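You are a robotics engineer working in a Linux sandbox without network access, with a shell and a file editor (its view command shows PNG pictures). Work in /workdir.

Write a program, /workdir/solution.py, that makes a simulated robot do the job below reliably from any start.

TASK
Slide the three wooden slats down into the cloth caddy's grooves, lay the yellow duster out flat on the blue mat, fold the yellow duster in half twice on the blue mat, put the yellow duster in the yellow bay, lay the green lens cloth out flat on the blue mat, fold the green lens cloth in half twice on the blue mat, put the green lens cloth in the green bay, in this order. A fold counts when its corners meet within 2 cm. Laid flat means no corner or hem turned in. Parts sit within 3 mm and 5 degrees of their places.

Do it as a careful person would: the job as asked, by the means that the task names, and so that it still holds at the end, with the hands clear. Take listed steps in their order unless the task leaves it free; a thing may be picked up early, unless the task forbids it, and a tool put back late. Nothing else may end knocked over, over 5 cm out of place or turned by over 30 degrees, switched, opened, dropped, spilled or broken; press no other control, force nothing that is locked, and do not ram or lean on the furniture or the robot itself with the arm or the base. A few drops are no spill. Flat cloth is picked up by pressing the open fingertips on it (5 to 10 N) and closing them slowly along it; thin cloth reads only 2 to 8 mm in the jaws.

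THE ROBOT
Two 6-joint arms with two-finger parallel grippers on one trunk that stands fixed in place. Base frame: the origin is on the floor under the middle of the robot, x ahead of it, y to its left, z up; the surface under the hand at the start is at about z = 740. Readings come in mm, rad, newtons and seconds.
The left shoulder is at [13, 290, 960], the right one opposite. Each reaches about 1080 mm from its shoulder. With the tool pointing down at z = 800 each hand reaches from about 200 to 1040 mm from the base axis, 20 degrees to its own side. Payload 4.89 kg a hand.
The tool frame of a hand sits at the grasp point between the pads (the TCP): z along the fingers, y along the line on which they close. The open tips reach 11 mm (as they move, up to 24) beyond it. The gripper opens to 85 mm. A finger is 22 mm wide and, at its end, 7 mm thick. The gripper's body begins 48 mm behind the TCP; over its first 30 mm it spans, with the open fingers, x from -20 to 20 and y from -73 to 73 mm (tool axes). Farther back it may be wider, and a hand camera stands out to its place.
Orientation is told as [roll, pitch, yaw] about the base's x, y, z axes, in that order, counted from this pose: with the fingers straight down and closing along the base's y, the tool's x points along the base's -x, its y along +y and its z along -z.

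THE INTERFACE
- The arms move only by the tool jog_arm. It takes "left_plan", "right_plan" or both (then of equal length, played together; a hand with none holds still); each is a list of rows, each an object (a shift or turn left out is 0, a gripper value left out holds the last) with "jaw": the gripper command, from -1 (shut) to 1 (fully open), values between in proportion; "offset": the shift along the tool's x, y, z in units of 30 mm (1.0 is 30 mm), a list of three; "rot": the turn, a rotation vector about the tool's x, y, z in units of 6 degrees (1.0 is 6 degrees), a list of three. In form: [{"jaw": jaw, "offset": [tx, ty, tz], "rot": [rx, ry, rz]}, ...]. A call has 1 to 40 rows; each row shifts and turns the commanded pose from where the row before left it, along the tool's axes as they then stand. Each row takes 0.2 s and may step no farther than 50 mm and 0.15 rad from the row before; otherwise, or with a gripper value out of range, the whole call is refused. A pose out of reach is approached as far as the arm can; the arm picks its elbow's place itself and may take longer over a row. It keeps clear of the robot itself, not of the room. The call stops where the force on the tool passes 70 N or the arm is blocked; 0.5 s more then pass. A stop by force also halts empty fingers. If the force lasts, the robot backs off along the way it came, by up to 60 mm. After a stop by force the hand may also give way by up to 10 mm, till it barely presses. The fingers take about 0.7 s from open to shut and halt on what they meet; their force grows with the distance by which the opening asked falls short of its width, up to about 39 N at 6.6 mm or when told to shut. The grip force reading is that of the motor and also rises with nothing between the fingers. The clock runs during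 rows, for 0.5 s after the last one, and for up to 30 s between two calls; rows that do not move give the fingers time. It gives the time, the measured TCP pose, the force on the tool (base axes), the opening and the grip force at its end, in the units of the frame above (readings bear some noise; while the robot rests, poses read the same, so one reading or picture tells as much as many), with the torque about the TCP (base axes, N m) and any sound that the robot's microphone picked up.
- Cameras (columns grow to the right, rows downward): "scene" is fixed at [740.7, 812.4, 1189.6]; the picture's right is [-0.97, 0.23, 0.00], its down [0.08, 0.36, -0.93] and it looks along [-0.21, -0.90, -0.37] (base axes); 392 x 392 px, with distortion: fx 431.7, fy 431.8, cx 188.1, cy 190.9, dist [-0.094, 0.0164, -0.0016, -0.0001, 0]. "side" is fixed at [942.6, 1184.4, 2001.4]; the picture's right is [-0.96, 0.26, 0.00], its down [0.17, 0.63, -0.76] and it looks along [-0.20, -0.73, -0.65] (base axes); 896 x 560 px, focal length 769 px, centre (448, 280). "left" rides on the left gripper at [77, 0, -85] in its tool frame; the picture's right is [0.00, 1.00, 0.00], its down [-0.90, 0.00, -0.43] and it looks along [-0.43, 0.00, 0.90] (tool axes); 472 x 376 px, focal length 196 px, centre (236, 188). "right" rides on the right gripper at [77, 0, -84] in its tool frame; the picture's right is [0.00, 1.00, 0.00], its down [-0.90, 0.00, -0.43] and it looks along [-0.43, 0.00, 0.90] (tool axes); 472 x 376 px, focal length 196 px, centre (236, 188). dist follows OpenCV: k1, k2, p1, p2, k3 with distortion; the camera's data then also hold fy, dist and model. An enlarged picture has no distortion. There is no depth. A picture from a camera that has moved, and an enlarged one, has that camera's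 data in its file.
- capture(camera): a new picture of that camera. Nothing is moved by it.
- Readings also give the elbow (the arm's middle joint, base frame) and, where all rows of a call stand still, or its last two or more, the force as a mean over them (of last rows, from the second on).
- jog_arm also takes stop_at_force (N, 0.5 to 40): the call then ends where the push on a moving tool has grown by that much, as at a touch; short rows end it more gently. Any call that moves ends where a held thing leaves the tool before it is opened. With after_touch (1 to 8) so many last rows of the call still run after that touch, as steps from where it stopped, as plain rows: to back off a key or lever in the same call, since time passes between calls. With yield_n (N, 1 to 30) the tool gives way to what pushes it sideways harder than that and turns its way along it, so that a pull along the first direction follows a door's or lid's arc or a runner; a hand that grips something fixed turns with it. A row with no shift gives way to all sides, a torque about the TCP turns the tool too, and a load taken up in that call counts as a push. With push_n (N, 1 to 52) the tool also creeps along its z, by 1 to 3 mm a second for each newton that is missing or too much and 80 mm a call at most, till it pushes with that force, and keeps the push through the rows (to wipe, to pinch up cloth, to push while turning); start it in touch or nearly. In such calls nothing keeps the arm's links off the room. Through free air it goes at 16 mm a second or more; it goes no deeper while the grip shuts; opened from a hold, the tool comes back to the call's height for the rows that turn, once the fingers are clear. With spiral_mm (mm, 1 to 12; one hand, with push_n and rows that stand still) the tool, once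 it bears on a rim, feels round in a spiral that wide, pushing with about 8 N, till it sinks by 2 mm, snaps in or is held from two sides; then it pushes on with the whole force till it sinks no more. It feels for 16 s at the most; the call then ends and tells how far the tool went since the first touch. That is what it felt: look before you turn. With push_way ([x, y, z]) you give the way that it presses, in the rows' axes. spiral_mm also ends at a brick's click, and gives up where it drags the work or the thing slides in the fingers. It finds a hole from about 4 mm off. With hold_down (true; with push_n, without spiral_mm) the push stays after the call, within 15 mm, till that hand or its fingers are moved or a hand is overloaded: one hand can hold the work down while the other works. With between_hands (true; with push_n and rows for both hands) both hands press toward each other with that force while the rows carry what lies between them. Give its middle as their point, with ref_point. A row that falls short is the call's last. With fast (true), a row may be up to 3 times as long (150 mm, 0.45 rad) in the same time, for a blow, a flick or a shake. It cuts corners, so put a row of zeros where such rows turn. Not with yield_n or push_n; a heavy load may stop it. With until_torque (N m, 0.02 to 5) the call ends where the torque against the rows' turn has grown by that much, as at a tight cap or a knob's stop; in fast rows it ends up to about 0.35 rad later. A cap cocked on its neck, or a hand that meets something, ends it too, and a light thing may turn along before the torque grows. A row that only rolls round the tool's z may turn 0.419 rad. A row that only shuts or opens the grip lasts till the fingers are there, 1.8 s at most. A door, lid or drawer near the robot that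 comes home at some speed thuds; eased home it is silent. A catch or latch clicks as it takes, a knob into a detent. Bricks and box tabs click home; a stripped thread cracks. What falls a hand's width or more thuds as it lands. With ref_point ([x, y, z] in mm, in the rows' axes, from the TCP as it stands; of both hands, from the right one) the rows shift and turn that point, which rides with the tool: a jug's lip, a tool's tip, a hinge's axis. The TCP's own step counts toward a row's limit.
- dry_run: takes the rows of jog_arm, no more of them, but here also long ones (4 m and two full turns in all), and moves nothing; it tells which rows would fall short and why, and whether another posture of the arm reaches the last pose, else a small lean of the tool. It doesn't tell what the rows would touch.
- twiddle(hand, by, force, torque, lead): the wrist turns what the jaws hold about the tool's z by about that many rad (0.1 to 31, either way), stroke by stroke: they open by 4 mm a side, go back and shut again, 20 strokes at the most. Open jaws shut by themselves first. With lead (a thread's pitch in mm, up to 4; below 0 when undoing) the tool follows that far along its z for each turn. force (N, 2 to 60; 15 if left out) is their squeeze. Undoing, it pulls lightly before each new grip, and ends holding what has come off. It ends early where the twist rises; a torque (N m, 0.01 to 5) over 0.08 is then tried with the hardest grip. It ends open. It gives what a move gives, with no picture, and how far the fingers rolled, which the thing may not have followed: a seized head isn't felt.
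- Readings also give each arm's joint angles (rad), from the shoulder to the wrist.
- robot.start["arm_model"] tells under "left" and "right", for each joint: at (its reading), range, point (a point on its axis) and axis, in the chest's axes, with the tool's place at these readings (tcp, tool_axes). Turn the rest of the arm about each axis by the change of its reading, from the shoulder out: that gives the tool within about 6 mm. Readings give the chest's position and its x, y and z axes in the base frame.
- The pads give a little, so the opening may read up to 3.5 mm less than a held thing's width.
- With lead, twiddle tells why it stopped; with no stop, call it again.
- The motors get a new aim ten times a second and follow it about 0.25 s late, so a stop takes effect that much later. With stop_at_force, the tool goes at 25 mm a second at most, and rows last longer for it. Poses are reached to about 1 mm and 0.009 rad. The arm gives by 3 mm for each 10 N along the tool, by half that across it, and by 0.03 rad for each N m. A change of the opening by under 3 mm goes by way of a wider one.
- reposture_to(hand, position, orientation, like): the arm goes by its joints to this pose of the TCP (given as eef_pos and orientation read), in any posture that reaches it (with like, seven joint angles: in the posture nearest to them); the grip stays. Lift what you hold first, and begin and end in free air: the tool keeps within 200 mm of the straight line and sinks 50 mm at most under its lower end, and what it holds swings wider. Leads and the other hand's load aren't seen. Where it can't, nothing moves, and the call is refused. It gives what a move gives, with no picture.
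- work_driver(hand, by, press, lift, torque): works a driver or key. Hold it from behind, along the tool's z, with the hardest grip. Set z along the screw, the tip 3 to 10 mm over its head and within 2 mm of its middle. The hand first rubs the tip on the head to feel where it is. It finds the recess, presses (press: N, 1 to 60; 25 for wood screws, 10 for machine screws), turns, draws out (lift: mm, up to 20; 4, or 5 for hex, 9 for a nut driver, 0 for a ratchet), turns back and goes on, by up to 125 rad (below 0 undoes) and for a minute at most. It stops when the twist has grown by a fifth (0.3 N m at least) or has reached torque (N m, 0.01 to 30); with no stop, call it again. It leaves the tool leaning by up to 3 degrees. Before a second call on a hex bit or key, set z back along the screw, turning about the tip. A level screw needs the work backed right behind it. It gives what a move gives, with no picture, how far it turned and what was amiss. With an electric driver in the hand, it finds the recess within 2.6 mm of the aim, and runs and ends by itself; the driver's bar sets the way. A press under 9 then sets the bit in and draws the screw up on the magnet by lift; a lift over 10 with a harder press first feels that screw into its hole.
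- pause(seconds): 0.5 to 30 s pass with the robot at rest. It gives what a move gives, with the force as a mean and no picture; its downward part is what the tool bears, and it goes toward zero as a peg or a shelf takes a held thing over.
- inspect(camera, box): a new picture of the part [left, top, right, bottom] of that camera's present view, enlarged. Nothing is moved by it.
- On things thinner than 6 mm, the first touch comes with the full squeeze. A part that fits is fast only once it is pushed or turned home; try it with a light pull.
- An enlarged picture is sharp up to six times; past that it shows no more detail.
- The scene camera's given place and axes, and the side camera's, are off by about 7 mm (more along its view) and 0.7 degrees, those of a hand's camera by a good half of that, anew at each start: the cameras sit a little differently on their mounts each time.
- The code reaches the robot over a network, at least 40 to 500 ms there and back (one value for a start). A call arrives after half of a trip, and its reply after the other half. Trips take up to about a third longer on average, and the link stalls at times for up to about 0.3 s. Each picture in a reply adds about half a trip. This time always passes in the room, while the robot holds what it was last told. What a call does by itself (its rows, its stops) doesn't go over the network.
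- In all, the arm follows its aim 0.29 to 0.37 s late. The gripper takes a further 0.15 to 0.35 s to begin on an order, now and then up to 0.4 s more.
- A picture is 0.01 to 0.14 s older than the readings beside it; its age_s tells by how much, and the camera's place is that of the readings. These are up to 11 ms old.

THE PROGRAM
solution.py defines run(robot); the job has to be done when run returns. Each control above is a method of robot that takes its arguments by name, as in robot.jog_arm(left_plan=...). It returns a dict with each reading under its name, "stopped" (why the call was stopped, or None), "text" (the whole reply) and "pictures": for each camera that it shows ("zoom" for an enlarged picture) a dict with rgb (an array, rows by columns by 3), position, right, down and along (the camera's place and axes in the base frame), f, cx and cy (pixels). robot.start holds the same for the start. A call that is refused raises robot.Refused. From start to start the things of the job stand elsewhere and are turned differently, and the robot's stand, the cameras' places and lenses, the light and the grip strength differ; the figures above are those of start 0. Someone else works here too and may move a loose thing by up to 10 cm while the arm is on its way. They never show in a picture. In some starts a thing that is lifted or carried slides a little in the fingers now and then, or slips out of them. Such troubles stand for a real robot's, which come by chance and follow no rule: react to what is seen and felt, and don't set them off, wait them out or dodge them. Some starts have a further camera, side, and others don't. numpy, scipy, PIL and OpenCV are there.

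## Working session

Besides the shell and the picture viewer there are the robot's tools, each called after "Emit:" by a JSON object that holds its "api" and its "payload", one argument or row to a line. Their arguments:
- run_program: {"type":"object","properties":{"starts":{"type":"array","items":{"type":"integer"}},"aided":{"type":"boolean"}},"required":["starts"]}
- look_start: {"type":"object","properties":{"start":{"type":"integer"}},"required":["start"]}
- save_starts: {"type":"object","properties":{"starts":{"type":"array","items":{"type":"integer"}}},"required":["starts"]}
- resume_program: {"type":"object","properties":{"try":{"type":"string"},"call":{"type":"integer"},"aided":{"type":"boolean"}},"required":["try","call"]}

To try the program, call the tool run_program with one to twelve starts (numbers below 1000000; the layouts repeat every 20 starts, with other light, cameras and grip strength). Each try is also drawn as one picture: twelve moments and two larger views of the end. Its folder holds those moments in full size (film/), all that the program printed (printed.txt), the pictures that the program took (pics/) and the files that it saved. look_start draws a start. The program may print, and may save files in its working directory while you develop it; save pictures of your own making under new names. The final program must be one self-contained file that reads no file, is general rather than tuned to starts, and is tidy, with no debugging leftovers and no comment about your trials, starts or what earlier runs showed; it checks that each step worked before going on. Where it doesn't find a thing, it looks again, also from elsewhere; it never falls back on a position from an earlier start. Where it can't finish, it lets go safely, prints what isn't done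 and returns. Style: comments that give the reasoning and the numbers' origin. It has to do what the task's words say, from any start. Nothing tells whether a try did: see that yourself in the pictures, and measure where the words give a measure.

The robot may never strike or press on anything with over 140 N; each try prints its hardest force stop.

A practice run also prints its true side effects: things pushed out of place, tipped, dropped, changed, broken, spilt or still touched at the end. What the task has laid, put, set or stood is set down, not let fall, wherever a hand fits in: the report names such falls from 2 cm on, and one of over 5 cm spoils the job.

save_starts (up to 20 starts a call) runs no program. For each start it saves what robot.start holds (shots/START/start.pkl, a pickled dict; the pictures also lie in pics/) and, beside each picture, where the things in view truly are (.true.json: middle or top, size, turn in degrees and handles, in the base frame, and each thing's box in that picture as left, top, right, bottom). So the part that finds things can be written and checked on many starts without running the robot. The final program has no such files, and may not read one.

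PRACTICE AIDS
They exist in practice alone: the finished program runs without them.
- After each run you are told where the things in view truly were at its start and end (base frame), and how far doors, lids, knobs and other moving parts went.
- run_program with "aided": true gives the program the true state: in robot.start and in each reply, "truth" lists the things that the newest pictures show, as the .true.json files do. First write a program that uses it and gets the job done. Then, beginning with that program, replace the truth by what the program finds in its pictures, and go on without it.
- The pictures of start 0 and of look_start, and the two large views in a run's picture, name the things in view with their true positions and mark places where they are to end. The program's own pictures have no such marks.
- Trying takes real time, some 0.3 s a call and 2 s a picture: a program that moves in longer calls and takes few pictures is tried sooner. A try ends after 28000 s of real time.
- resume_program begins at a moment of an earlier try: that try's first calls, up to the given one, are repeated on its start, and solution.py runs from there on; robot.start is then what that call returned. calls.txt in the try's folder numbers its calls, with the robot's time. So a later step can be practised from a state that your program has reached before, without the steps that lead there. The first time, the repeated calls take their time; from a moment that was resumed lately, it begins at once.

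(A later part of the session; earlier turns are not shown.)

```bash
cd /workdir; ls; ls src; wc -l src/*; ls runs | tail -20; cat mk.sh lg.sh
```

```text
__pycache__
dev.py
lg.sh
mk.sh
mont.py
pics
probe.pkl
runs
shots
solution.py
src
start0
stats.py
t1.py
t2.py
t3.py
t4.py
t5.py
t6.py
t7.py
t8.py
v
a_base.py
b_vision.py
c_things.py
d_arms.py
e_slats.py
exp1.py
exp2.py
exp3.py
exp4.py
exp5.py
exp6.py
exp7.py
f_site.py
g_outline.py
h_hold.py
i_cloth.py
z_trace.py
  189 src/a_base.py
  169 src/b_vision.py
  115 src/c_things.py
  133 src/d_arms.py
  269 src/e_slats.py
   28 src/exp1.py
   24 src/exp2.py
    6 src/exp3.py
   55 src/exp4.py
   26 src/exp5.py
   78 src/exp6.py
   25 src/exp7.py
   84 src/f_site.py
  104 src/g_outline.py
  177 src/h_hold.py
  171 src/i_cloth.py
   58 src/z_trace.py
 1711 total
010_start1
010_start10
010_start14
010_start16
010_start19
010_start3
010_start6
011_start16
012_start0
012_start1
013_start0
013_start13
013_start15
013_start16
013_start2
013_start3
013_start6
013_start7
013_start8
013_start9
#!/bin/bash
cd /workdir/src; cat a_base.py b_vision.py c_things.py d_arms.py e_slats.py f_site.py $(ls g_*.py h_*.py i_*.py j_*.py 2>/dev/null) z_trace.py $1.py > ../solution.py; python3 -m py_compile ../solution.py
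#!/bin/bash
# notes only, short
grep '^#' /workdir/runs/$1/log.txt | sed 's/np.float64//g; s/array//g; s/\([0-9]\.[0-9][0-9]\)[0-9]*/\1/g' | cut -c2-${2:-200}
```

```bash
cd /workdir; cat src/a_base.py src/b_vision.py
```

```text
import itertools
import math

import cv2
import numpy as np
from scipy import ndimage, optimize
from scipy.spatial.transform import Rotation

HANDS = ("left", "right")
DOWN = np.diag([-1.0, 1.0, -1.0])   # tool axes at orientation [0, 0, 0]
UP = np.array([0.0, 0.0, 1.0])
ROW_S = 0.2                         # a row's duration
FULL_OPEN = 85.0


class Trouble(Exception):
    """A step that can't be finished; the message says what is wrong."""


def unit(v):
    v = np.asarray(v, float)
    return v / max(np.linalg.norm(v), 1e-9)


def norm(v):
    return float(np.linalg.norm(v))


def at(xy, z):
    return np.array([xy[0], xy[1], z], float)


def heading(v):
    return math.atan2(v[1], v[0])


def way(angle):
    return np.array([math.cos(angle), math.sin(angle)])


def left_of(v):
    return np.array([-v[1], v[0]])


def wrap(angle, period=2 * math.pi):
    return (angle + period / 2) % period - period / 2


def turn(rotvec):
    return Rotation.from_rotvec(rotvec).as_matrix()


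def rotvec_between(a, b):
    """The turn from axes a to axes b, in a's own axes."""
    return Rotation.from_matrix(a.T @ b).as_rotvec()


def tool_axes(yaw=0.0, lean=(0.0, 0.0)):
    """Fingers down, turned by yaw; the wrist then leans over toward `lean`
    (a level vector whose length is the angle)."""
    return turn([-lean[1], lean[0], 0.0]) @ turn([0.0, 0.0, yaw]) @ DOWN


def tip_length(opening):
    """How far the fingertips reach beyond the TCP: they swing on an arc, from
    11 mm when open to 24 mm when shut (the robot's description)."""
    return 24.0 - 13.0 * (opening / FULL_OPEN) ** 2.2


class Pose:
    def __init__(self, p, axes):
        self.p = np.array(p, float)
        self.axes = np.array(axes, float)

    def moved(self, shift):
        return Pose(self.p + shift, self.axes)

    def raised(self, dz):
        return self.moved(UP * dz)

    def at_height(self, z):
        return Pose(at(self.p, z), self.axes)

    def toward(self, other, s):
        return Pose(self.p + s * (other.p - self.p),
                    self.axes @ turn(s * rotvec_between(self.axes, other.axes)))


class Rig:
    """The robot behind absolute poses: keeps the commanded pose of each hand
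    and turns paths into rows."""

    def __init__(self, robot):
        self.robot = robot
        self.reading = robot.start
        self.aim = {h: self.measured(h) for h in HANDS}
        self.gap = {h: FULL_OPEN for h in HANDS}
        self.mount = {h: np.zeros(6) for h in HANDS}
        self.balance = {h: np.ones(3) for h in HANDS}

    def measured(self, hand):
        r = self.reading
        return Pose(r[hand + "_eef_pos"],
                    Rotation.from_euler("xyz", r[hand + "_orientation"]).as_matrix() @ DOWN)

    def opening(self, hand):
        return self.reading[hand + "_opening"]

    def force(self, hand):
        r = self.reading
        return np.array(r.get(hand + "_mean force", r[hand + "_wrist_force"]), float)

    def play(self, poses, gaps=None, **options):
        """Runs through one pose (and jaw gap) per row and hand. Returns why it stopped, or None."""
        gaps = gaps or {}
        count = max(len(v) for v in list(poses.values()) + list(gaps.values()))
        for first in range(0, count, 40):
            plans = {}
            for hand in set(poses) | set(gaps):
                rows = []
                for i in range(first, min(first + 40, count)):
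                    row, now = {}, self.aim[hand]
                    if hand in poses:
                        nxt = poses[hand][min(i, len(poses[hand]) - 1)]
                        row["offset"] = (now.axes.T @ (nxt.p - now.p) / 30.0).tolist()
                        row["rot"] = (rotvec_between(now.axes, nxt.axes) / math.radians(6)).tolist()
                        self.aim[hand] = nxt
                    if hand in gaps:
                        self.gap[hand] = gaps[hand][min(i, len(gaps[hand]) - 1)]
                        row["jaw"] = float(np.clip(2 * self.gap[hand] / FULL_OPEN - 1, -1, 1))
                    rows.append(row)
                plans[hand + "_plan"] = rows
            self.reading = self.robot.jog_arm(**plans, **options)
            trace(self, plans, options)
            stopped = self.reading["stopped"]
            if not stopped and "out of reach" in self.reading["text"]:
                stopped = "a pose was out of reach"
            if stopped or "push_n" in options or "yield_n" in options:
                for name in plans:
                    hand = name[:-len("_plan")]
                    self.aim[hand] = self.measured(hand)
            if stopped:
                return stopped
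        return None

    def move(self, goals, speed=200.0, gaps=None, still=0, **options):
        """Each hand in `goals` goes through its list of poses, the hands keeping in step.
        The last rows slow down, since the arm misses its aim in proportion to its speed."""
        paths = {h: [self.aim[h]] + (list(g) if isinstance(g, (list, tuple)) else [g])
                 for h, g in goals.items()}
        legs = len(next(iter(paths.values()))) - 1
        step = min(speed * ROW_S, 48.0)
        cost = [max(max(norm(p[i + 1].p - p[i].p) / step,
                        norm(rotvec_between(p[i].axes, p[i + 1].axes)) / 0.145, 1e-6)
                    for p in paths.values()) for i in range(legs)]
        marks = np.concatenate([[0.0], np.cumsum(cost)])
        total = marks[-1]
        ease = [0.4, 0.15] if step > 12 else []
        steps = np.array([1.0] * max(1, math.ceil(total - sum(ease))) + ease)
        along = np.interp(np.cumsum(steps) / steps.sum() * total, marks, np.arange(legs + 1))
        poses = {}
        for hand, p in paths.items():
            legs_at = np.minimum(along.astype(int), legs - 1)
            poses[hand] = [p[k].toward(p[k + 1], s - k) for k, s in zip(legs_at, along)]
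            poses[hand] += [p[-1]] * still
        return self.play(poses, {h: [g] for h, g in (gaps or {}).items()}, **options)

    def jaws(self, gaps):
        return self.play({}, {h: [g] for h, g in gaps.items()})

    def settle(self, goals, within=1.0, tries=3):
        """Takes out what the hands are off by, in free air."""
        for _ in range(tries):
            off = [h for h, g in goals.items()
                   if norm(self.measured(h).p - g.p) > within
                   or norm(rotvec_between(self.measured(h).axes, g.axes)) > 0.005 * within]
            if not off:
                return
            for h in off:
                self.aim[h] = self.measured(h)
            self.move({h: goals[h] for h in off}, speed=40)

    def look(self, hand, box=None):
        """A picture of that hand's camera: the whole of it, or the part `box` enlarged."""
        if box is None:
            picture = self.robot.capture(camera=hand)["pictures"][hand]
        else:
            picture = self.robot.inspect(camera=hand, box=[int(round(b)) for b in box])["pictures"]["zoom"]
        return View(picture, self.mount[hand], box is None, self.balance[hand])


# ---------------------------------------------------------------- seeing

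FREE_ROWS = 204                     # above this row a hand's picture never shows its fingers
MIDDLE_BOX = (108, 0, 364, FREE_ROWS)   # that band's middle, in the picture's own proportions
UNSEEN, MAT, YELLOW, GREEN, WOOD, WHITE, OTHER = range(7)


def chroma(rgb):
    """log(R/G) and log(B/G): a shadow hardly changes them."""
    rgb = np.asarray(rgb, np.float32) + 3.0
    return np.log(rgb[..., 0] / rgb[..., 1]), np.log(rgb[..., 2] / rgb[..., 1])


def colour_classes(rgb):
    """Limits lie halfway between the clusters of (log R/G, log B/G), which a colour cast
    shifts by about 0.1: mat (-0.3, 0.15), yellow (0.23, -1.0 to -1.6), green (-0.55, -0.5),
    wood (0.35, -0.4), white (0.05, -0.13)."""
    u, v = chroma(rgb)
    label = np.full(u.shape, OTHER, np.uint8)
    label[(np.abs(u - 0.02) < 0.14) & (v < 0.03) & (v > -0.45) & (rgb.max(axis=-1) > 60)] = WHITE
    label[(u < -0.06) & (v - u > 0.12) & (v > -0.2)] = MAT
    label[(u > 0.16) & (u < 0.7) & (v < -0.15) & (v < -0.55 * u)] = WOOD
    label[(u > -0.1) & (v < -0.4) & (v < -0.2 - 2.1 * u)] = YELLOW
    label[(u < -0.22) & (v < -0.2)] = GREEN
    return label


class View:
    """A hand camera's picture. `mount` is how the camera really sits against its given place:
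    a shift (mm) and a turn (rad) in the camera's own axes."""

    def __init__(self, picture, mount, whole, balance=(1, 1, 1)):
        rgb = picture["rgb"][:FREE_ROWS] if whole else picture["rgb"]
        self.rgb = cv2.GaussianBlur(rgb.astype(np.float32), (0, 0), 0.6) * np.float32(balance)
        self.f, self.cx, self.cy = picture["f"], picture["cx"], picture["cy"]
        self.given_place = np.array(picture["position"], float)
        axes = np.array([picture["right"], picture["down"], picture["along"]], float).T
        self.given_axes = Rotation.from_matrix(axes).as_matrix()
        self.remount(mount)

    def remount(self, mount):
        self.place = self.given_place + self.given_axes @ mount[:3]
        self.axes = self.given_axes @ turn(mount[3:])

    def project(self, points):
        """Array indices (column, row); a pixel's middle is half a pixel past its index."""
        local = (np.asarray(points, float) - self.place) @ self.axes
        depth = np.maximum(local[..., 2], 1e-3)
        return np.stack([self.cx - 0.5 + self.f * local[..., 0] / depth,
                         self.cy - 0.5 + self.f * local[..., 1] / depth], axis=-1)

    def rays(self, pixels):
        pixels = np.asarray(pixels, float)
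        local = np.stack([(pixels[..., 0] + 0.5 - self.cx) / self.f,
                          (pixels[..., 1] + 0.5 - self.cy) / self.f,
                          np.ones(pixels.shape[:-1])], axis=-1)
        return local @ self.axes.T

    def on_level(self, pixels, z):
        rays = self.rays(pixels)
        return self.place + rays * ((z - self.place[2]) / rays[..., 2])[..., None]

    def sample(self, pixels):
        """Colours at a 2-D array of pixels, and which of them lie in the picture."""
        pixels = np.asarray(pixels, np.float32)
        h, w = self.rgb.shape[:2]
        inside = ((pixels[..., 0] >= 0.5) & (pixels[..., 0] <= w - 1.5)
                  & (pixels[..., 1] >= 0.5) & (pixels[..., 1] <= h - 1.5))
        return cv2.remap(self.rgb, pixels[..., 0], pixels[..., 1], cv2.INTER_LINEAR), inside

    def classes_at(self, points):
        rgb, inside = self.sample(self.project(points))
        return np.where(inside, colour_classes(rgb), UNSEEN).astype(np.uint8)

    def crossings(self, points, outward, reach, inner, outer):
        """Looks along `outward` through each point (3-D) for the nearest change from colour class
        `inner` to one of `outer`. Returns the points' indices and the changes' pixels."""
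        steps = np.linspace(-reach, reach, 41)
        pixels = self.project(points[:, None] + steps[None, :, None] * outward[:, None])
        rgb, inside = self.sample(pixels)
        label = np.where(inside, colour_classes(rgb), UNSEEN)
        found, where = [], []
        for i in np.flatnonzero(inside[:, 20]):
            edges = np.flatnonzero(np.diff(np.r_[0, label[i] == inner, 0]))
            runs = [(a, b - 1) for a, b in zip(edges[::2], edges[1::2]) if b - a >= 4 and b <= 37]
            if not runs:
                continue
            first, last = min(runs, key=lambda run: abs(run[1] - 20))
            # The edge is where the colour is halfway between those 2.5 px to either side.
            span = int(np.clip(round(2.5 / max(norm(pixels[i, 1] - pixels[i, 0]), 1e-6)), 2, 14))
            lo, hi = max(last - span, first), min(last + span + 1, 40)
            if label[i, hi] not in outer:
                continue
            light = rgb[i, lo:hi + 1] ** 2.2 - rgb[i, lo] ** 2.2    # blur mixes light, not grey levels
            share = light @ light[-1] / (light[-1] @ light[-1] + 1e-6)
            k = int(np.argmax(share >= 0.5))
            if k == 0:
                continue
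            s = (0.5 - share[k - 1]) / (share[k] - share[k - 1])
            found.append(i)
            where.append(pixels[i, lo + k - 1] + s * (pixels[i, lo + k] - pixels[i, lo + k - 1]))
        return np.array(found, int), np.array(where, float).reshape(-1, 2)


class Grid:
    """A level patch of the table as an image: rows run along x, columns along y."""

    def __init__(self, low, high, cell):
        self.low, self.cell = np.array(low, float), float(cell)
        self.shape = tuple(np.ceil((np.array(high) - self.low) / cell).astype(int))

    @classmethod
    def around(cls, middle, half, cell):
        return cls(np.array(middle[:2]) - half, np.array(middle[:2]) + half, cell)

    def points(self, z):
        i, j = np.indices(self.shape)
        return np.stack([self.low[0] + i * self.cell, self.low[1] + j * self.cell,
                         np.full(self.shape, float(z))], axis=-1)

    def xy(self, index):
        return self.low + np.asarray(index, float) * self.cell

    def index(self, xy):
        return (np.asarray(xy, float) - self.low) / self.cell

    def value(self, image, xy):
        i = np.rint(self.index(xy)).astype(int)
        return image[np.clip(i[..., 0], 0, self.shape[0] - 1), np.clip(i[..., 1], 0, self.shape[1] - 1)]

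    def classes(self, views, z):
        """Each cell's colour class at height z, from the view that looks down on it most steeply."""
        points = self.points(z)
        label = np.zeros(self.shape, np.uint8)
        best = np.full(self.shape, np.inf)
        for view in views:
            seen = view.classes_at(points)
            slant = np.hypot(*(points[..., :2] - view.place[:2]).transpose(2, 0, 1)) / (view.place[2] - z)
            better = (seen != UNSEEN) & (slant < best)
            label[better], best[better] = seen[better], slant[better]
        return label

    def blobs(self, mask, least):
        """The mask's connected parts of at least `least` mm^2, largest first."""
        parts, count = ndimage.label(mask)
        areas = ndimage.sum(mask, parts, np.arange(1, count + 1)) * self.cell ** 2
        return [parts == k + 1 for k in np.argsort(-areas) if areas[k] >= least]

    def box(self, mask):
        """The smallest rectangle round a mask: middle, long side, short side, the long side's heading."""
        (x, y), (a, b), degrees = cv2.minAreaRect(self.xy(np.argwhere(mask)).astype(np.float32))
        angle = math.radians(degrees) + (0 if a >= b else math.pi / 2)
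        return np.array([x, y]), max(a, b) + self.cell, min(a, b) + self.cell, wrap(angle, math.pi)


def opened(mask, cells):
    return cv2.morphologyEx(mask.astype(np.uint8), cv2.MORPH_OPEN,
                            cv2.getStructuringElement(cv2.MORPH_ELLIPSE, (cells, cells))) > 0


def closed(mask, cells):
    return cv2.morphologyEx(mask.astype(np.uint8), cv2.MORPH_CLOSE,
                            cv2.getStructuringElement(cv2.MORPH_ELLIPSE, (cells, cells))) > 0


def grown(mask, cells):
    return ndimage.distance_transform_edt(~mask) <= cells
```

```bash
cd /workdir; cat src/c_things.py src/d_arms.py src/f_site.py
```

```text
# ---------------------------------------------------------------- mat, caddy and slats

TABLE_Z = 740.0                     # from the robot's description
# The caddy and the slats, as measured on the things themselves (mm).
CADDY_LONG, CADDY_WIDE, CADDY_HIGH, CADDY_FLOOR = 398.0, 188.0, 40.0, 4.0
BAY_PITCH, LINER = 188.0, 160.0     # groove to groove; side of a bay's coloured liner
SLAT_LONG, SLAT_THICK, SLAT_HIGH = 179.0, 12.0, 46.0
FLOOR_Z = TABLE_Z + CADDY_FLOOR
WHOLE_TABLE = Grid((100, -800), (1100, 900), 3.0)


class Mat:
    def __init__(self, views):
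        grid = WHOLE_TABLE
        parts = grid.blobs(opened(grid.classes(views, TABLE_Z) == MAT, 3), 30000)
        if not parts:
            raise Trouble("the blue mat isn't in sight")
        self.middle, self.long, self.wide, angle = grid.box(np.any(parts, axis=0))
        self.along = way(angle) * np.sign(way(angle)[1])    # toward the robot's left
        self.across = -left_of(self.along)                  # away from the robot

    def room(self, xy):
        """How far points lie inside the mat's edge."""
        d = np.asarray(xy)[..., :2] - self.middle
        return np.minimum(self.long / 2 - np.abs(d @ self.along), self.wide / 2 - np.abs(d @ self.across))


class Caddy:
    def __init__(self, middle, angle):
        self.middle, self.angle = np.array(middle, float), float(angle)
        self.along = way(angle)                 # from the yellow bay to the green one
        self.across = left_of(self.along)

    def bay(self, colour):
        return self.middle + self.along * BAY_PITCH / 2 * (1 if colour == GREEN else -1)

    def groove(self, k):
        """The middle of the pair of grooves k = -1, 0 or 1."""
        return self.middle + self.along * BAY_PITCH * k

    def distance(self, xy):
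        """How far points lie outside the caddy (below 0 inside)."""
        d = np.asarray(xy)[..., :2] - self.middle
        return np.maximum(np.abs(d @ self.along) - CADDY_LONG / 2, np.abs(d @ self.across) - CADDY_WIDE / 2)


def find_caddy(views, mat):
    """A yellow and a green patch, one bay apart, with white between and beside them."""
    grid = WHOLE_TABLE
    label = grid.classes(views, FLOOR_Z)
    on_mat = mat.room(grid.points(0)) > -40
    patches = {c: [grid.box(b)[0] for b in grid.blobs(opened((label == c) & on_mat, 5), 0.4 * LINER ** 2)]
               for c in (YELLOW, GREEN)}
    for yellow in patches[YELLOW]:
        for green in patches[GREEN]:
            if abs(norm(green - yellow) - BAY_PITCH) < 25:
                return Caddy((yellow + green) / 2, heading(green - yellow))
    return None


def liner_edges(caddy, view, reach, colours):
    """Pixels on the liners' straight edges, each with its edge's outward normal and distance
    in the caddy's own axes."""
    axes = np.array([caddy.along, caddy.across])
    pixels, lines = [], []
    for colour in colours:
        centre = axes @ (caddy.bay(colour) - caddy.middle)
        for normal in np.array([(1, 0), (-1, 0), (0, 1), (0, -1)], float):
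            local = centre + normal * LINER / 2 + np.outer(np.linspace(-62, 62, 17), left_of(normal))
            points = np.c_[caddy.middle + local @ axes, np.full(len(local), FLOOR_Z)]
            # A wall or a slat hides the edge next to it from a camera that is beyond it.
            toward = view.place - points
            rise = (toward[:, :2] @ (normal @ axes)) / toward[:, 2] * (CADDY_HIGH + 6)
            points = points[rise < 4.0]
            if len(points):
                outward = np.tile(at(normal @ axes, 0), (len(points), 1))
                _, found = view.crossings(points, outward, reach, colour, (WHITE, WOOD, OTHER))
                pixels.extend(found)
                lines.extend([(*normal, centre @ normal + LINER / 2)] * len(found))
    return np.array(pixels).reshape(-1, 2), np.array(lines).reshape(-1, 3)


def fit_caddy(caddy, views, mount, free_caddy=True, free_mount=False, colours=(YELLOW, GREEN)):
    """Fits the caddy's place, or the camera's seat on its mount, or both, to the liners' edges.
    Returns the caddy, the mount and the edges' scatter in mm (inf if too few were seen)."""
    free = np.array([free_caddy] * 3 + [free_mount] * 6)
    scale = np.array([1, 1, 0.01, 1, 1, 1, 0.004, 0.004, 0.004])
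    state = np.r_[caddy.middle, caddy.angle, mount]

    def apply(values):
        state[free] = values * scale[free]
        for view in views:
            view.remount(state[3:])
        return Caddy(state[:2], state[2])

    def misfit(values, edges):
        now = apply(values)
        axes = np.array([now.along, now.across])
        off = [np.sum((view.on_level(pixels, FLOOR_Z)[:, :2] - now.middle) @ axes.T * lines[:, :2], axis=1)
               - lines[:, 2] for view, (pixels, lines) in zip(views, edges)]
        # The mount is off by some 4 mm and 0.4 degrees: a weak pull toward the given one.
        return np.concatenate(off + [0.3 * state[3:] / np.array([4, 4, 4, 0.007, 0.007, 0.007])])

    for reach in (18.0, 8.0, 5.0):
        caddy = apply(state[free] / scale[free])
        edges = [liner_edges(caddy, view, reach, colours) for view in views]
        lines = np.concatenate([e[1] for e in edges])
        if len(lines) < 24 or np.abs(lines[:, :2]).sum(axis=0).min() < 6:
            return caddy, state[3:].copy(), math.inf
        result = optimize.least_squares(misfit, state[free] / scale[free], args=(edges,),
                                        loss="cauchy", f_scale=reach / 14)
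        caddy = apply(result.x)
    return caddy, state[3:].copy(), 1.48 * float(np.median(np.abs(result.fun[:-6])))


# ---------------------------------------------------------------- the arms in the room

# Link sizes in mm, from robot.start["arm_model"]; the two arms are mirror images.
ARM_FOOT = {"left": np.array([60.0, 420.0, 960.0]), "right": np.array([60.0, -420.0, 960.0])}
SIDE = {"left": 1.0, "right": -1.0}
UPPER_ARM, FOREARM, WRIST_ASIDE, WRIST_OUT, WRIST_TO_TCP = 425.0, 392.0, 134.0, 100.0, 242.0
ROLL_LIMIT = 2.85                   # the last joint ends at 2.97 rad
ARM_ROOM = 35.0                     # kept between the arms in free moves
SAFE_Z = 900.0                      # a hand at this height passes over all that is on the table


def other(hand):
    return "right" if hand == "left" else "left"


class Posture:
    """Where an arm's links are when its tool has a given pose (elbow up)."""

    def __init__(self, hand, pose):
        foot, z = ARM_FOOT[hand], pose.axes[:, 2]
        wrist = pose.p - WRIST_TO_TCP * z
        d = (wrist - foot)[:2]
        self.heading = heading(d) + SIDE[hand] * math.asin(min(WRIST_ASIDE / max(norm(d), 1.0), 1.0))
        ahead = at(way(self.heading), 0)
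        left = at(left_of(ahead), 0)
        outward = SIDE[hand] * left
        link = unit(np.cross(z, left))
        knuckle = wrist - WRIST_OUT * link + (WRIST_ASIDE - 7) * outward
        forward, height = (knuckle - foot) @ ahead, knuckle[2] - foot[2]
        span = math.hypot(forward, height)
        bend = math.acos(np.clip((span ** 2 + UPPER_ARM ** 2 - FOREARM ** 2) / (2 * span * UPPER_ARM), -1, 1))
        rise = math.atan2(height, forward) + bend
        elbow = foot + UPPER_ARM * (math.cos(rise) * ahead + math.sin(rise) * UP)
        self.roll = math.atan2(np.cross(link, pose.axes[:, 0]) @ z, -link @ pose.axes[:, 0])
        # Nearly stretched the arm follows badly; folded up, the hand meets the upper arm.
        # Lower than the shoulders, the wrist must also stay ahead of the beam that carries them.
        self.spare = min(UPPER_ARM + FOREARM - 12 - span, forward - (150 if height < 120 else 110),
                         max(min(knuckle[0], wrist[0]) - 225, min(knuckle[2], wrist[2]) - 1000))
        camera = pose.p + pose.axes @ np.array([85.0, 0.0, -100.0])
        fingers = 45 * pose.axes[:, 1]
        self.capsules = [(foot - 138 * outward, elbow - 138 * outward, 62), (elbow - 150 * outward, elbow + 10 * outward, 62),
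                         (elbow, knuckle, 48), (knuckle + 15 * outward, wrist - WRIST_OUT * link, 48),
                         (wrist - (WRIST_OUT + 15) * link, wrist, 46), (wrist - 20 * z, pose.p - 95 * z, 46),
                         (camera, pose.p + pose.axes @ np.array([-45.0, 0.0, -130.0]), 30),
                         (pose.p - 65 * z - fingers, pose.p - 65 * z + fingers, 24), (pose.p - 60 * z, pose.p + 15 * z, 16)]

    def balls(self):
        s = np.linspace(0, 1, 9)[:, None]
        return (np.concatenate([a + s * (b - a) for a, b, _ in self.capsules]),
                np.repeat([r for _, _, r in self.capsules], len(s)))

    def gap_to(self, second):
        (p, r), (q, s) = self.balls(), second.balls()
        return float(np.min(np.linalg.norm(p[:, None] - q[None], axis=2) - r[:, None] - s[None]))


class Arms(Rig):
    """Free moves that keep off the wall, the other arm and the wrist's end stop."""

    def __init__(self, robot):
        super().__init__(robot)
        self.mat = None

    def wall_gap(self, posture):
        """A wall rises some 35 mm beyond the mat's right end: the arms stay over the mat."""
        if self.mat is None:
            return math.inf
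        points, radii = posture.balls()
        return float(np.min((points[:, :2] - self.mat.middle) @ self.mat.along - radii)) + self.mat.long / 2 + 10

    def can(self, hand, *poses):
        postures = [Posture(hand, pose) for pose in poses]
        return all(p.spare > 0 and abs(p.roll) < ROLL_LIMIT and self.wall_gap(p) > 0 for p in postures)

    def rest_poses(self, hand):
        places = ((430, 480, 1080), (330, 560, 1180)) if hand == "left" else (
            (430, -310, 1080), (330, -340, 1200), (720, -340, 1120))
        return [pose for pose in (Pose(p, tool_axes()) for p in places) if self.can(hand, pose)]

    def route(self, hand, goal, over):
        """Up to the height `over`, across and down, rolling the way that the wrist allows."""
        start = self.aim[hand]
        first = start.at_height(max(start.p[2], over))
        last = goal.at_height(max(goal.p[2], over))
        swing = rotvec_between(first.axes, last.axes)
        if abs(Posture(hand, last).roll - Posture(hand, first).roll) > 2.0 or norm(swing) > 2.0:
            middle = first.toward(last, 0.5)
            mean_roll = (Posture(hand, first).roll + Posture(hand, last).roll) / 2
            middle.axes = middle.axes @ turn([0, 0, Posture(hand, middle).roll - mean_roll])
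        else:
            middle = first.toward(last, 0.5)
        return [first, middle, last, goal]

    def route_gap(self, routes):
        paths = {h: [self.aim[h]] + routes.get(h, [self.aim[h]] * 4) for h in HANDS}
        return min(Posture("left", paths["left"][i].toward(paths["left"][i + 1], s))
                   .gap_to(Posture("right", paths["right"][i].toward(paths["right"][i + 1], s)))
                   for i in range(4) for s in (0.33, 0.67, 1.0))

    def travel(self, goals, over=SAFE_Z, gaps=None, speed=240.0, still=0, aside=False):
        """Takes hands through free air. A hand that has no goal and is in the way makes room."""
        goals = dict(goals)
        routes = {h: self.route(h, g, over) for h, g in goals.items()}
        if len(goals) == 1:
            (hand, goal), = goals.items()
            idle = other(hand)
            if aside or self.route_gap(routes) < ARM_ROOM:
                rest = max(self.rest_poses(idle), key=lambda pose: min(
                    min(Posture(idle, pose).gap_to(Posture(hand, p)) for p in routes[hand]), 2 * ARM_ROOM))
                routes[idle] = self.route(idle, rest, SAFE_Z)
                if self.route_gap(routes) < ARM_ROOM:
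                    self.move({idle: routes.pop(idle)}, speed=speed)
        stopped = self.move(routes, speed=speed, gaps=gaps, still=still)
        if stopped:
            raise Trouble("a free move was stopped: " + stopped)

    def view_pose(self, hand, target, height, yaws=(0.0,)):
        """A pose from which the point `target` is in the middle of the band that the fingers
        leave free. That middle lies 6 degrees ahead of the tool's z; the camera sits 77 mm
        behind the TCP and 85 mm above it. Far targets are looked at aslant."""
        for slant in (0.0, 0.15, 0.3, 0.45, 0.6):
            for yaw in yaws:
                for toward in (unit(ARM_FOOT[hand][:2] - target[:2]), -unit(ARM_FOOT[hand][:2] - target[:2]),
                               np.array([0.0, -SIDE[hand]])):
                    axes = tool_axes(yaw, slant * toward)
                    ray = axes @ np.array([-0.105, 0.0, 1.0])
                    camera = target + ray * height / ray[2]
                    pose = Pose(camera - axes @ np.array([77.0, 0.0, -85.0]), axes)
                    if self.can(hand, pose):
                        return pose
        return None


# ---------------------------------------------------------------- the work place

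class Site:
    """Finds the mat and the caddy, and trues the hand cameras up on the caddy's liners."""

    def __init__(self, arms):
        self.arms = arms
        self.mat = self.caddy = None
        self.views = []

    def survey(self, height=1120.0):
        """Both hands look down on the table from near and from far."""
        self.by_hand = {h: [] for h in HANDS}
        rows = (400.0, 690.0) if self.mat is None else (self.mat.middle[0] - 90, min(self.mat.middle[0] + 130, 740))
        for x in rows:
            self.arms.travel({h: Pose((x, 200 * SIDE[h], height), tool_axes()) for h in HANDS},
                             gaps={h: FULL_OPEN for h in HANDS}, still=1)
            for hand in HANDS:
                self.by_hand[hand].append(self.arms.look(hand))
        self.views = self.by_hand["left"] + self.by_hand["right"]
        return self.views

    def locate(self):
        for height in (1120.0, 1200.0, 1050.0):
            self.survey(height)
            self.mat = self.arms.mat = Mat(self.views)
            self.caddy = find_caddy(self.views, self.mat)
            if self.caddy is not None and self.calibrate():
                self.mat = self.arms.mat = Mat(self.views)
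                return
        raise Trouble("the caddy wasn't found")

    def caddy_view(self, hand, along, yaw, height):
        target = at(self.caddy.middle + along * self.caddy.along, FLOOR_Z)
        pose = self.arms.view_pose(hand, target, height, (yaw,))
        if pose is None:
            return []
        self.arms.travel({hand: pose}, still=2)
        return [self.arms.look(hand)]

    def calibrate(self):
        """Views from opposite sides part the camera's offset from the caddy's place; views from
        its two ends part the camera's twist from the caddy's."""
        arms, quarter = self.arms, math.pi / 2
        for hand, spots in (("left", ((0, -quarter, 290), (-60, 0, 380))),
                            ("right", ((90, quarter, 240), (-90, quarter, 240), (0, 0, 400), (-90, -quarter, 240), (90, -quarter, 240)))):
            for spot in spots:
                self.by_hand[hand] += self.caddy_view(hand, *spot)
        for hand in ("right", "left"):
            views = self.by_hand[hand]
            caddy, mount, scatter = fit_caddy(self.caddy, views, arms.mount[hand], hand == "right", True)
            note("calibrated", hand, caddy.middle, round(math.degrees(caddy.angle), 2), mount[:3], np.degrees(mount[3:]), round(scatter, 2))
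            if scatter > 0.8 or norm(mount[:3]) > 25 or norm(mount[3:]) > 0.04:
                return False
            self.caddy, arms.mount[hand] = caddy, mount
            # The floor between the liners is the white that takes out each camera's colour cast.
            strip = np.c_[caddy.middle + np.linspace(-50, 50, 21)[:, None] * caddy.across, np.full(21, FLOOR_Z)]
            whites = [rgb[inside] for rgb, inside in (v.sample(v.project(strip[None])) for v in views)]
            white = np.median(np.concatenate(whites), axis=0)
            gain = np.clip(white[1] / white * np.exp([0.03, 0.0, -0.11]), 0.8, 1.25)
            arms.balance[hand] = arms.balance[hand] * gain
            for view in views:
                view.rgb *= gain.astype(np.float32)
        return True

    def check_caddy(self, view, colours=(YELLOW, GREEN)):
        """Brings the caddy's place up to date from a view of the right hand. False if it isn't there."""
        caddy, _, scatter = fit_caddy(self.caddy, [view], self.arms.mount["right"], colours=colours)
        note("caddy", caddy.middle, round(math.degrees(caddy.angle), 2), round(scatter, 2))
        if scatter < 0.6:
            self.caddy = caddy
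        return scatter < 0.6

    def find_caddy_again(self, hand):
        for height in (420, 520):
            views = self.caddy_view(hand, 0, -math.pi / 2, height)
            caddy = find_caddy(views, self.mat)
            if caddy is not None:
                self.caddy = caddy
                if self.check_caddy(views[0]):
                    return
        raise Trouble("the caddy wasn't found again")
```

```bash
cd /workdir; cat src/g_outline.py src/h_hold.py
```

```text
# ---------------------------------------------------------------- a cloth's outline

CLOTH_Z = TABLE_Z + 1.5             # the top of one layer
STEP = 2.0                          # an outline has a point every 2 mm


class Corner:
    """A square, sharp corner of an outline: its tip, and the ways in which its two edges leave it."""

    def __init__(self, index, tip, edges, doubt):
        self.index, self.tip, self.edges, self.doubt = index, tip, edges, doubt


class Outline:
    """A cloth as seen from above: a map of it with 1 mm cells, and its rim, anticlockwise."""

    def __init__(self, view, grid, mask, unseen):
        self.view, self.grid, self.mask = view, grid, mask
        self.area = float(mask.sum()) * grid.cell ** 2
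        self.middle = grid.xy(np.argwhere(mask).mean(axis=0))
        self.whole = not (grown(mask, 3) & unseen).any()
        self.depth = ndimage.distance_transform_edt(mask) * grid.cell
        contour = max(cv2.findContours(mask.astype(np.uint8), cv2.RETR_EXTERNAL, cv2.CHAIN_APPROX_NONE)[0], key=len)
        rim = ndimage.gaussian_filter1d(grid.xy(contour[:, 0, ::-1]), 1.5, axis=0, mode="wrap")
        if np.sum(rim[:, 0] * np.roll(rim[:, 1], -1) - rim[:, 1] * np.roll(rim[:, 0], -1)) < 0:
            rim = rim[::-1]
        rim = np.r_[rim, rim[:1]]
        length = np.r_[0, np.cumsum(np.linalg.norm(np.diff(rim, axis=0), axis=1))]
        marks = np.arange(0, length[-1], STEP)
        self.rim = np.stack([np.interp(marks, length, rim[:, k]) for k in (0, 1)], axis=1)
        # Folds show as shading: the slope of log brightness, in % per mm, away from the rim.
        rgb, _ = view.sample(view.project(grid.points(CLOTH_Z)))
        inner = (self.depth > 3.5).astype(np.float32)
        light = np.log(rgb[..., :2].sum(axis=-1) + 5) * inner
        light = cv2.GaussianBlur(light, (0, 0), 1.6) / (cv2.GaussianBlur(inner, (0, 0), 1.6) + 1e-4)
        self.shading = 100 * np.hypot(*np.gradient(light, grid.cell)) * (self.depth > 5)
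        self.corners = self.find_corners()

    def point(self, index):
        return self.rim[np.asarray(index) % len(self.rim)]

    def line(self, index, sense, first, last):
        """The straight line through the rim from `first` to `last` mm on: point, way, worst misfit."""
        points = self.point(index + sense * np.arange(int(first / STEP), int(last / STEP) + 1))
        middle = points.mean(axis=0)
        along = np.linalg.svd(points - middle, full_matrices=False)[2][0]
        along = along * np.sign(along @ (points[-1] - points[0]))
        return middle, along, float(np.abs((points - middle) @ left_of(along)).max())

    def bend(self, reach):
        """How far the rim turns to the left at each point, between the chords `reach` mm to either side."""
        n = int(reach / STEP)
        ahead, behind = np.roll(self.rim, -n, axis=0) - self.rim, self.rim - np.roll(self.rim, n, axis=0)
        return wrap(np.arctan2(ahead[:, 1], ahead[:, 0]) - np.arctan2(behind[:, 1], behind[:, 0]))

    def unevenness(self, xy, radius):
        i, j = np.rint(self.grid.index(xy)).astype(int)
        n = int(radius / self.grid.cell)
        patch = np.s_[max(i - n, 0):i + n + 1, max(j - n, 0):j + n + 1]
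        values = self.shading[patch][self.depth[patch] > 5]
        return float(np.percentile(values, 92)) if values.size > 30 else 9.0

    def find_corners(self):
        """A fold that runs out at the hem makes a corner too, but that is blunt, shaded and
        seldom square: each of these adds to the doubt."""
        bend = self.bend(12)
        peaks = (bend > 0.8) & (bend == ndimage.maximum_filter1d(bend, 11, mode="wrap"))
        corners = []
        for i in np.flatnonzero(peaks):
            (p, a, off_a), (q, b, off_b) = (self.line(i, sense, 6, 28) for sense in (1, -1))
            angle = math.degrees(math.acos(np.clip(a @ b, -1, 1)))
            if abs(angle - 90) > 25:
                continue
            tip = p + a * np.linalg.solve(np.c_[a, -b], q - p)[0]
            parts = ((angle - 90) / 12, max(norm(tip - self.rim[i]) - 1.5, 0) / 2.5, max(off_a, off_b) / 2.0,
                     self.unevenness(tip + 16 * (a + b), 14) / 2.5)
            corners.append(Corner(int(i), tip, {1: a, -1: b}, norm(parts)))
            corners[-1].parts = parts
        return corners

    def smooth_run(self, corner, sense, most):
        """How far the rim goes on from a corner without a kink."""
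        bend = np.abs(self.bend(10))
        steps = np.arange(int(14 / STEP), int(most / STEP))
        kinks = np.flatnonzero(bend[(corner.index + sense * steps) % len(bend)] > 0.4)
        return STEP * steps[kinks[0]] + 6 if len(kinks) else most


def find_outline(view, colour, near, mat, caddy):
    """The largest patch of that colour round `near` that lies on the mat and outside the caddy."""
    grid = Grid.around(near, 290, 1.0)
    points = grid.points(CLOTH_Z)
    label = view.classes_at(points)
    allowed = (mat.room(points) > -60) & (caddy.distance(points) > 0)
    # Seen aslant, the liners show beyond the caddy's walls.
    allowed &= caddy.distance(view.on_level(view.project(points), FLOOR_Z)) > 0
    parts = grid.blobs(opened(closed((label == colour) & allowed, 3), 3), 3000)
    if not parts:
        return None
    border = np.ones(grid.shape, bool)
    border[1:-1, 1:-1] = False
    return Outline(view, grid, ndimage.binary_fill_holes(parts[0]), (label == UNSEEN) | border)


# ---------------------------------------------------------------- holding cloth

PINCH_GAP = 32.0                    # gathers a ridge 16 mm high
HEM_STRIP = 6.0                     # the cloth under the outer fingertip, which is 7 mm thick
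HALF_FINGER = 11.0
PINCH_N = 7.0                       # the middle of the 5 to 10 N that the task names
HELD = 0.9                          # one pinched layer reads 1.5 to 2.5 mm, empty jaws 0.3 at most
SHUT_TIP = tip_length(0.0)
LEANS = (0.0, 0.17, -0.17, 0.3, -0.3, 0.42, -0.42)


class Nip:
    """A place to pinch. The inner finger stays at `xy` and the outer one comes toward it along
    `closing`, so that the rest of the cloth isn't pulled. `inward` is square to the edge being held."""

    def __init__(self, xy, closing, inward=None, gap=PINCH_GAP):
        self.xy, self.closing, self.gap = np.array(xy, float), unit(closing), gap
        self.inward = self.closing if inward is None else unit(inward)

    def fingertips(self):
        return self.xy + 3.5 * self.closing, self.xy - (self.gap + 3.5) * self.closing


class Hold:
    """One hand or two on an edge of cloth. The edge is square to `angle`, with the left hand at its
    left end and `middle` between the fingertips. Each hand has a twist from closing along `angle`
    and a lean that keeps both fingertips level; `pitch` leans both wrists along `angle`."""

    def __init__(self, middle, angle, span, twist, lean, pitch=0.0):
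        self.middle, self.angle, self.span = np.array(middle, float), angle, span
        self.twist, self.lean, self.pitch = twist, lean, pitch

    def but(self, **changes):
        return Hold(**{**vars(self), **changes})

    def at_height(self, height):
        return self.but(middle=at(self.middle, TABLE_Z + height))

    def toward(self, goal, s):
        def mix(a, b):
            return {h: mix(a[h], b[h]) for h in a} if isinstance(a, dict) else a + s * (b - a)
        return Hold(**{name: mix(value, vars(goal)[name]) for name, value in vars(self).items()})

    def pose(self, hand):
        """With no twist the camera is on the outside; a lean is toward the camera."""
        outward = self.angle + SIDE[hand] * math.pi / 2
        camera = outward + self.twist[hand]
        axes = turn(at(left_of(way(self.angle)), 0) * self.pitch) @ tool_axes(camera + math.pi, self.lean[hand] * way(camera))
        # A leaning fingertip stands on its corner.
        tip = self.middle + at(way(outward) * self.span / 2, HALF_FINGER * abs(axes[2, 0]) + 7 * abs(axes[2, 1]))
        return Pose(tip - SHUT_TIP * axes[:, 2], axes)

    def poses(self):
        return {hand: self.pose(hand) for hand in self.twist}


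def between(holds, parts):
    return [a.toward(b, (k + 1) / parts) for a, b in zip(holds, holds[1:]) for k in range(parts)]


class ClothHands:
    """Pinches, carries and lets go of cloth."""

    def __init__(self, site):
        self.site, self.arms = site, site.arms
        self.hold = self.nips = self.outer = self.open_poses = None

    def clear_of_caddy(self, pose):
        """The fingers widen from the tips to the knuckles, 60 mm up."""
        y = PINCH_GAP / 2 + 8
        local = np.array([(i * 12, j * w, z) for i in (1, -1) for j in (1, -1)
                          for w, z in ((y, 22), (y + 6, -5), (y + 25, -25), (y + 45, -45))])
        points = pose.p + local @ pose.axes.T
        return bool(np.all((self.site.caddy.distance(points) > 6) | (points[:, 2] > FLOOR_Z + SLAT_HIGH + 6)))

    def possible(self, holds, caddy=True):
        rolls = {}
        for hold in holds:
            poses = hold.poses()
            for hand, pose in poses.items():
                roll = Posture(hand, pose).roll
                if (not self.arms.can(hand, pose) or abs(roll - rolls.get(hand, roll)) > math.pi
                        or caddy and not self.clear_of_caddy(pose)):
                    return False
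                rolls[hand] = roll
            if len(poses) == 2 and Posture("left", poses["left"]).gap_to(Posture("right", poses["right"])) < 12:
                return False
        return True

    def holds_for(self, nips):
        """The ways to take these nips that the arms allow, the plainest first: each hand's nip, and the hold."""
        options = []
        for hands in ([("left",), ("right",)] if len(nips) == 1 else [HANDS, HANDS[::-1]]):
            by_hand = dict(zip(hands, nips))
            line = by_hand["left"].xy - by_hand["right"].xy if len(nips) == 2 else left_of(nips[0].inward)
            angle = wrap(heading(line) - math.pi / 2)
            if len(nips) == 2 and abs(angle) > 2.2:
                continue
            middle = at(np.mean([nip.xy for nip in nips], axis=0), TABLE_Z)
            for flips in itertools.product((0.0, math.pi), repeat=len(nips)):
                twist = {h: wrap(heading(by_hand[h].closing) - angle, math.pi) + flip for h, flip in zip(hands, flips)}
                for leans in itertools.product(LEANS[:5 if len(nips) == 2 else 7], repeat=len(nips)):
                    hold = Hold(middle, angle, norm(line) * (len(nips) - 1), twist, dict(zip(hands, leans)))
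                    cost = 3 * np.square(leans).sum() + 0.05 * sum(flips)
                    cost += 0.2 * abs(angle) if len(nips) == 2 else norm(middle - ARM_FOOT[hands[0]]) / 1500
                    options.append((cost, by_hand, hold))
        options.sort(key=lambda option: option[0])
        return ((by_hand, hold) for _, by_hand, hold in options if self.possible([hold, hold.at_height(80)]))

    def squared(self, hold, nips):
        """The hold with each hand turned so that its bit of edge runs toward the other hand."""
        return hold.but(twist={h: t - wrap(heading(nips[h].inward) - hold.angle, math.pi) for h, t in hold.twist.items()})

    def go(self, holds, speed, **options):
        """Carries the hold through these. Returns why it stopped, or None."""
        path = between([self.hold] + list(holds), 3)
        self.hold = path[-1]
        return self.arms.move({h: [step.pose(h) for step in path] for h in self.hold.twist}, speed=speed, **options)

    def holding(self):
        return all(self.arms.opening(hand) > HELD for hand in self.hold.twist)

    def jaw_rows(self, gaps):
        """Poses that keep the inner fingers where they are while the jaws go through these gaps."""
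        arms = self.arms
        return {h: [arms.aim[h].moved(self.outer[h] * (gap - arms.gap[h]) / 2 * unit(at(arms.aim[h].axes[:, 1], 0)))
                    for gap in gaps[h]] for h in gaps}

    def hover(self, nips, hold, height=80.0):
        self.nips, self.hold = nips, hold
        poses = hold.poses()
        self.outer = {h: -np.sign(poses[h].axes[:2, 1] @ nips[h].closing) for h in nips}
        self.open_poses = {h: poses[h].moved(at(-nips[h].closing * nips[h].gap / 2, 0)) for h in nips}
        self.arms.travel({h: p.raised(height) for h, p in self.open_poses.items()}, over=880,
                         gaps={h: nips[h].gap for h in nips})

    def pinch(self):
        """Presses the open fingertips on the cloth and shuts them slowly."""
        arms = self.arms
        arms.move({h: p.raised(4) for h, p in self.open_poses.items()}, speed=70)
        arms.play({h: [arms.aim[h]] * 3 for h in self.nips}, push_n=PINCH_N)
        gaps = {h: list(np.linspace(nip.gap, 0, int(min(n.gap for n in self.nips.values()) / 3.2) + 1)[1:]) + [0.0] * 3
                for h, nip in self.nips.items()}
        arms.play(self.jaw_rows(gaps), gaps, push_n=PINCH_N)
        note("pinched", [arms.opening(h) for h in self.nips])

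    def smooth_out(self):
        """The pinch backward: the outer fingers draw the ridges flat."""
        arms = self.arms
        arms.play({h: [arms.aim[h]] * 3 for h in self.nips}, push_n=4)
        gaps = {h: list(np.linspace(0, nip.gap + 4, 9)[1:]) + [nip.gap + 4] * 2 for h, nip in self.nips.items()}
        arms.play(self.jaw_rows(gaps), gaps, push_n=4)
        self.withdraw()

    def let_go(self):
        self.arms.jaws({h: PINCH_GAP for h in self.nips})
        self.withdraw()

    def withdraw(self):
        arms = self.arms
        arms.move({h: [arms.aim[h].raised(15), arms.aim[h].raised(80)] for h in self.nips}, speed=120)

    def pull(self):
        """The tension between the two hands."""
        return float((self.arms.force("right") - self.arms.force("left"))[:2] @ left_of(way(self.hold.angle))) / 2

    def stretch(self, most):
        """Draws the hands apart till the cloth is taut, and eases it by its stretch (about 1 N a mm)."""
        stopped = self.go([self.hold.but(span=most)], speed=9, stop_at_force=3)
        tips = [self.arms.aim[h].p + SHUT_TIP * self.arms.aim[h].axes[:, 2] for h in HANDS]
        span = norm(tips[0] - tips[1])
        note("stretched", round(span), round(self.pull(), 1), bool(stopped))
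        self.hold = self.hold.but(span=span)
        self.go([self.hold.but(span=span - max(self.pull(), 0.0) - 4)], speed=60)
        return stopped is not None
```

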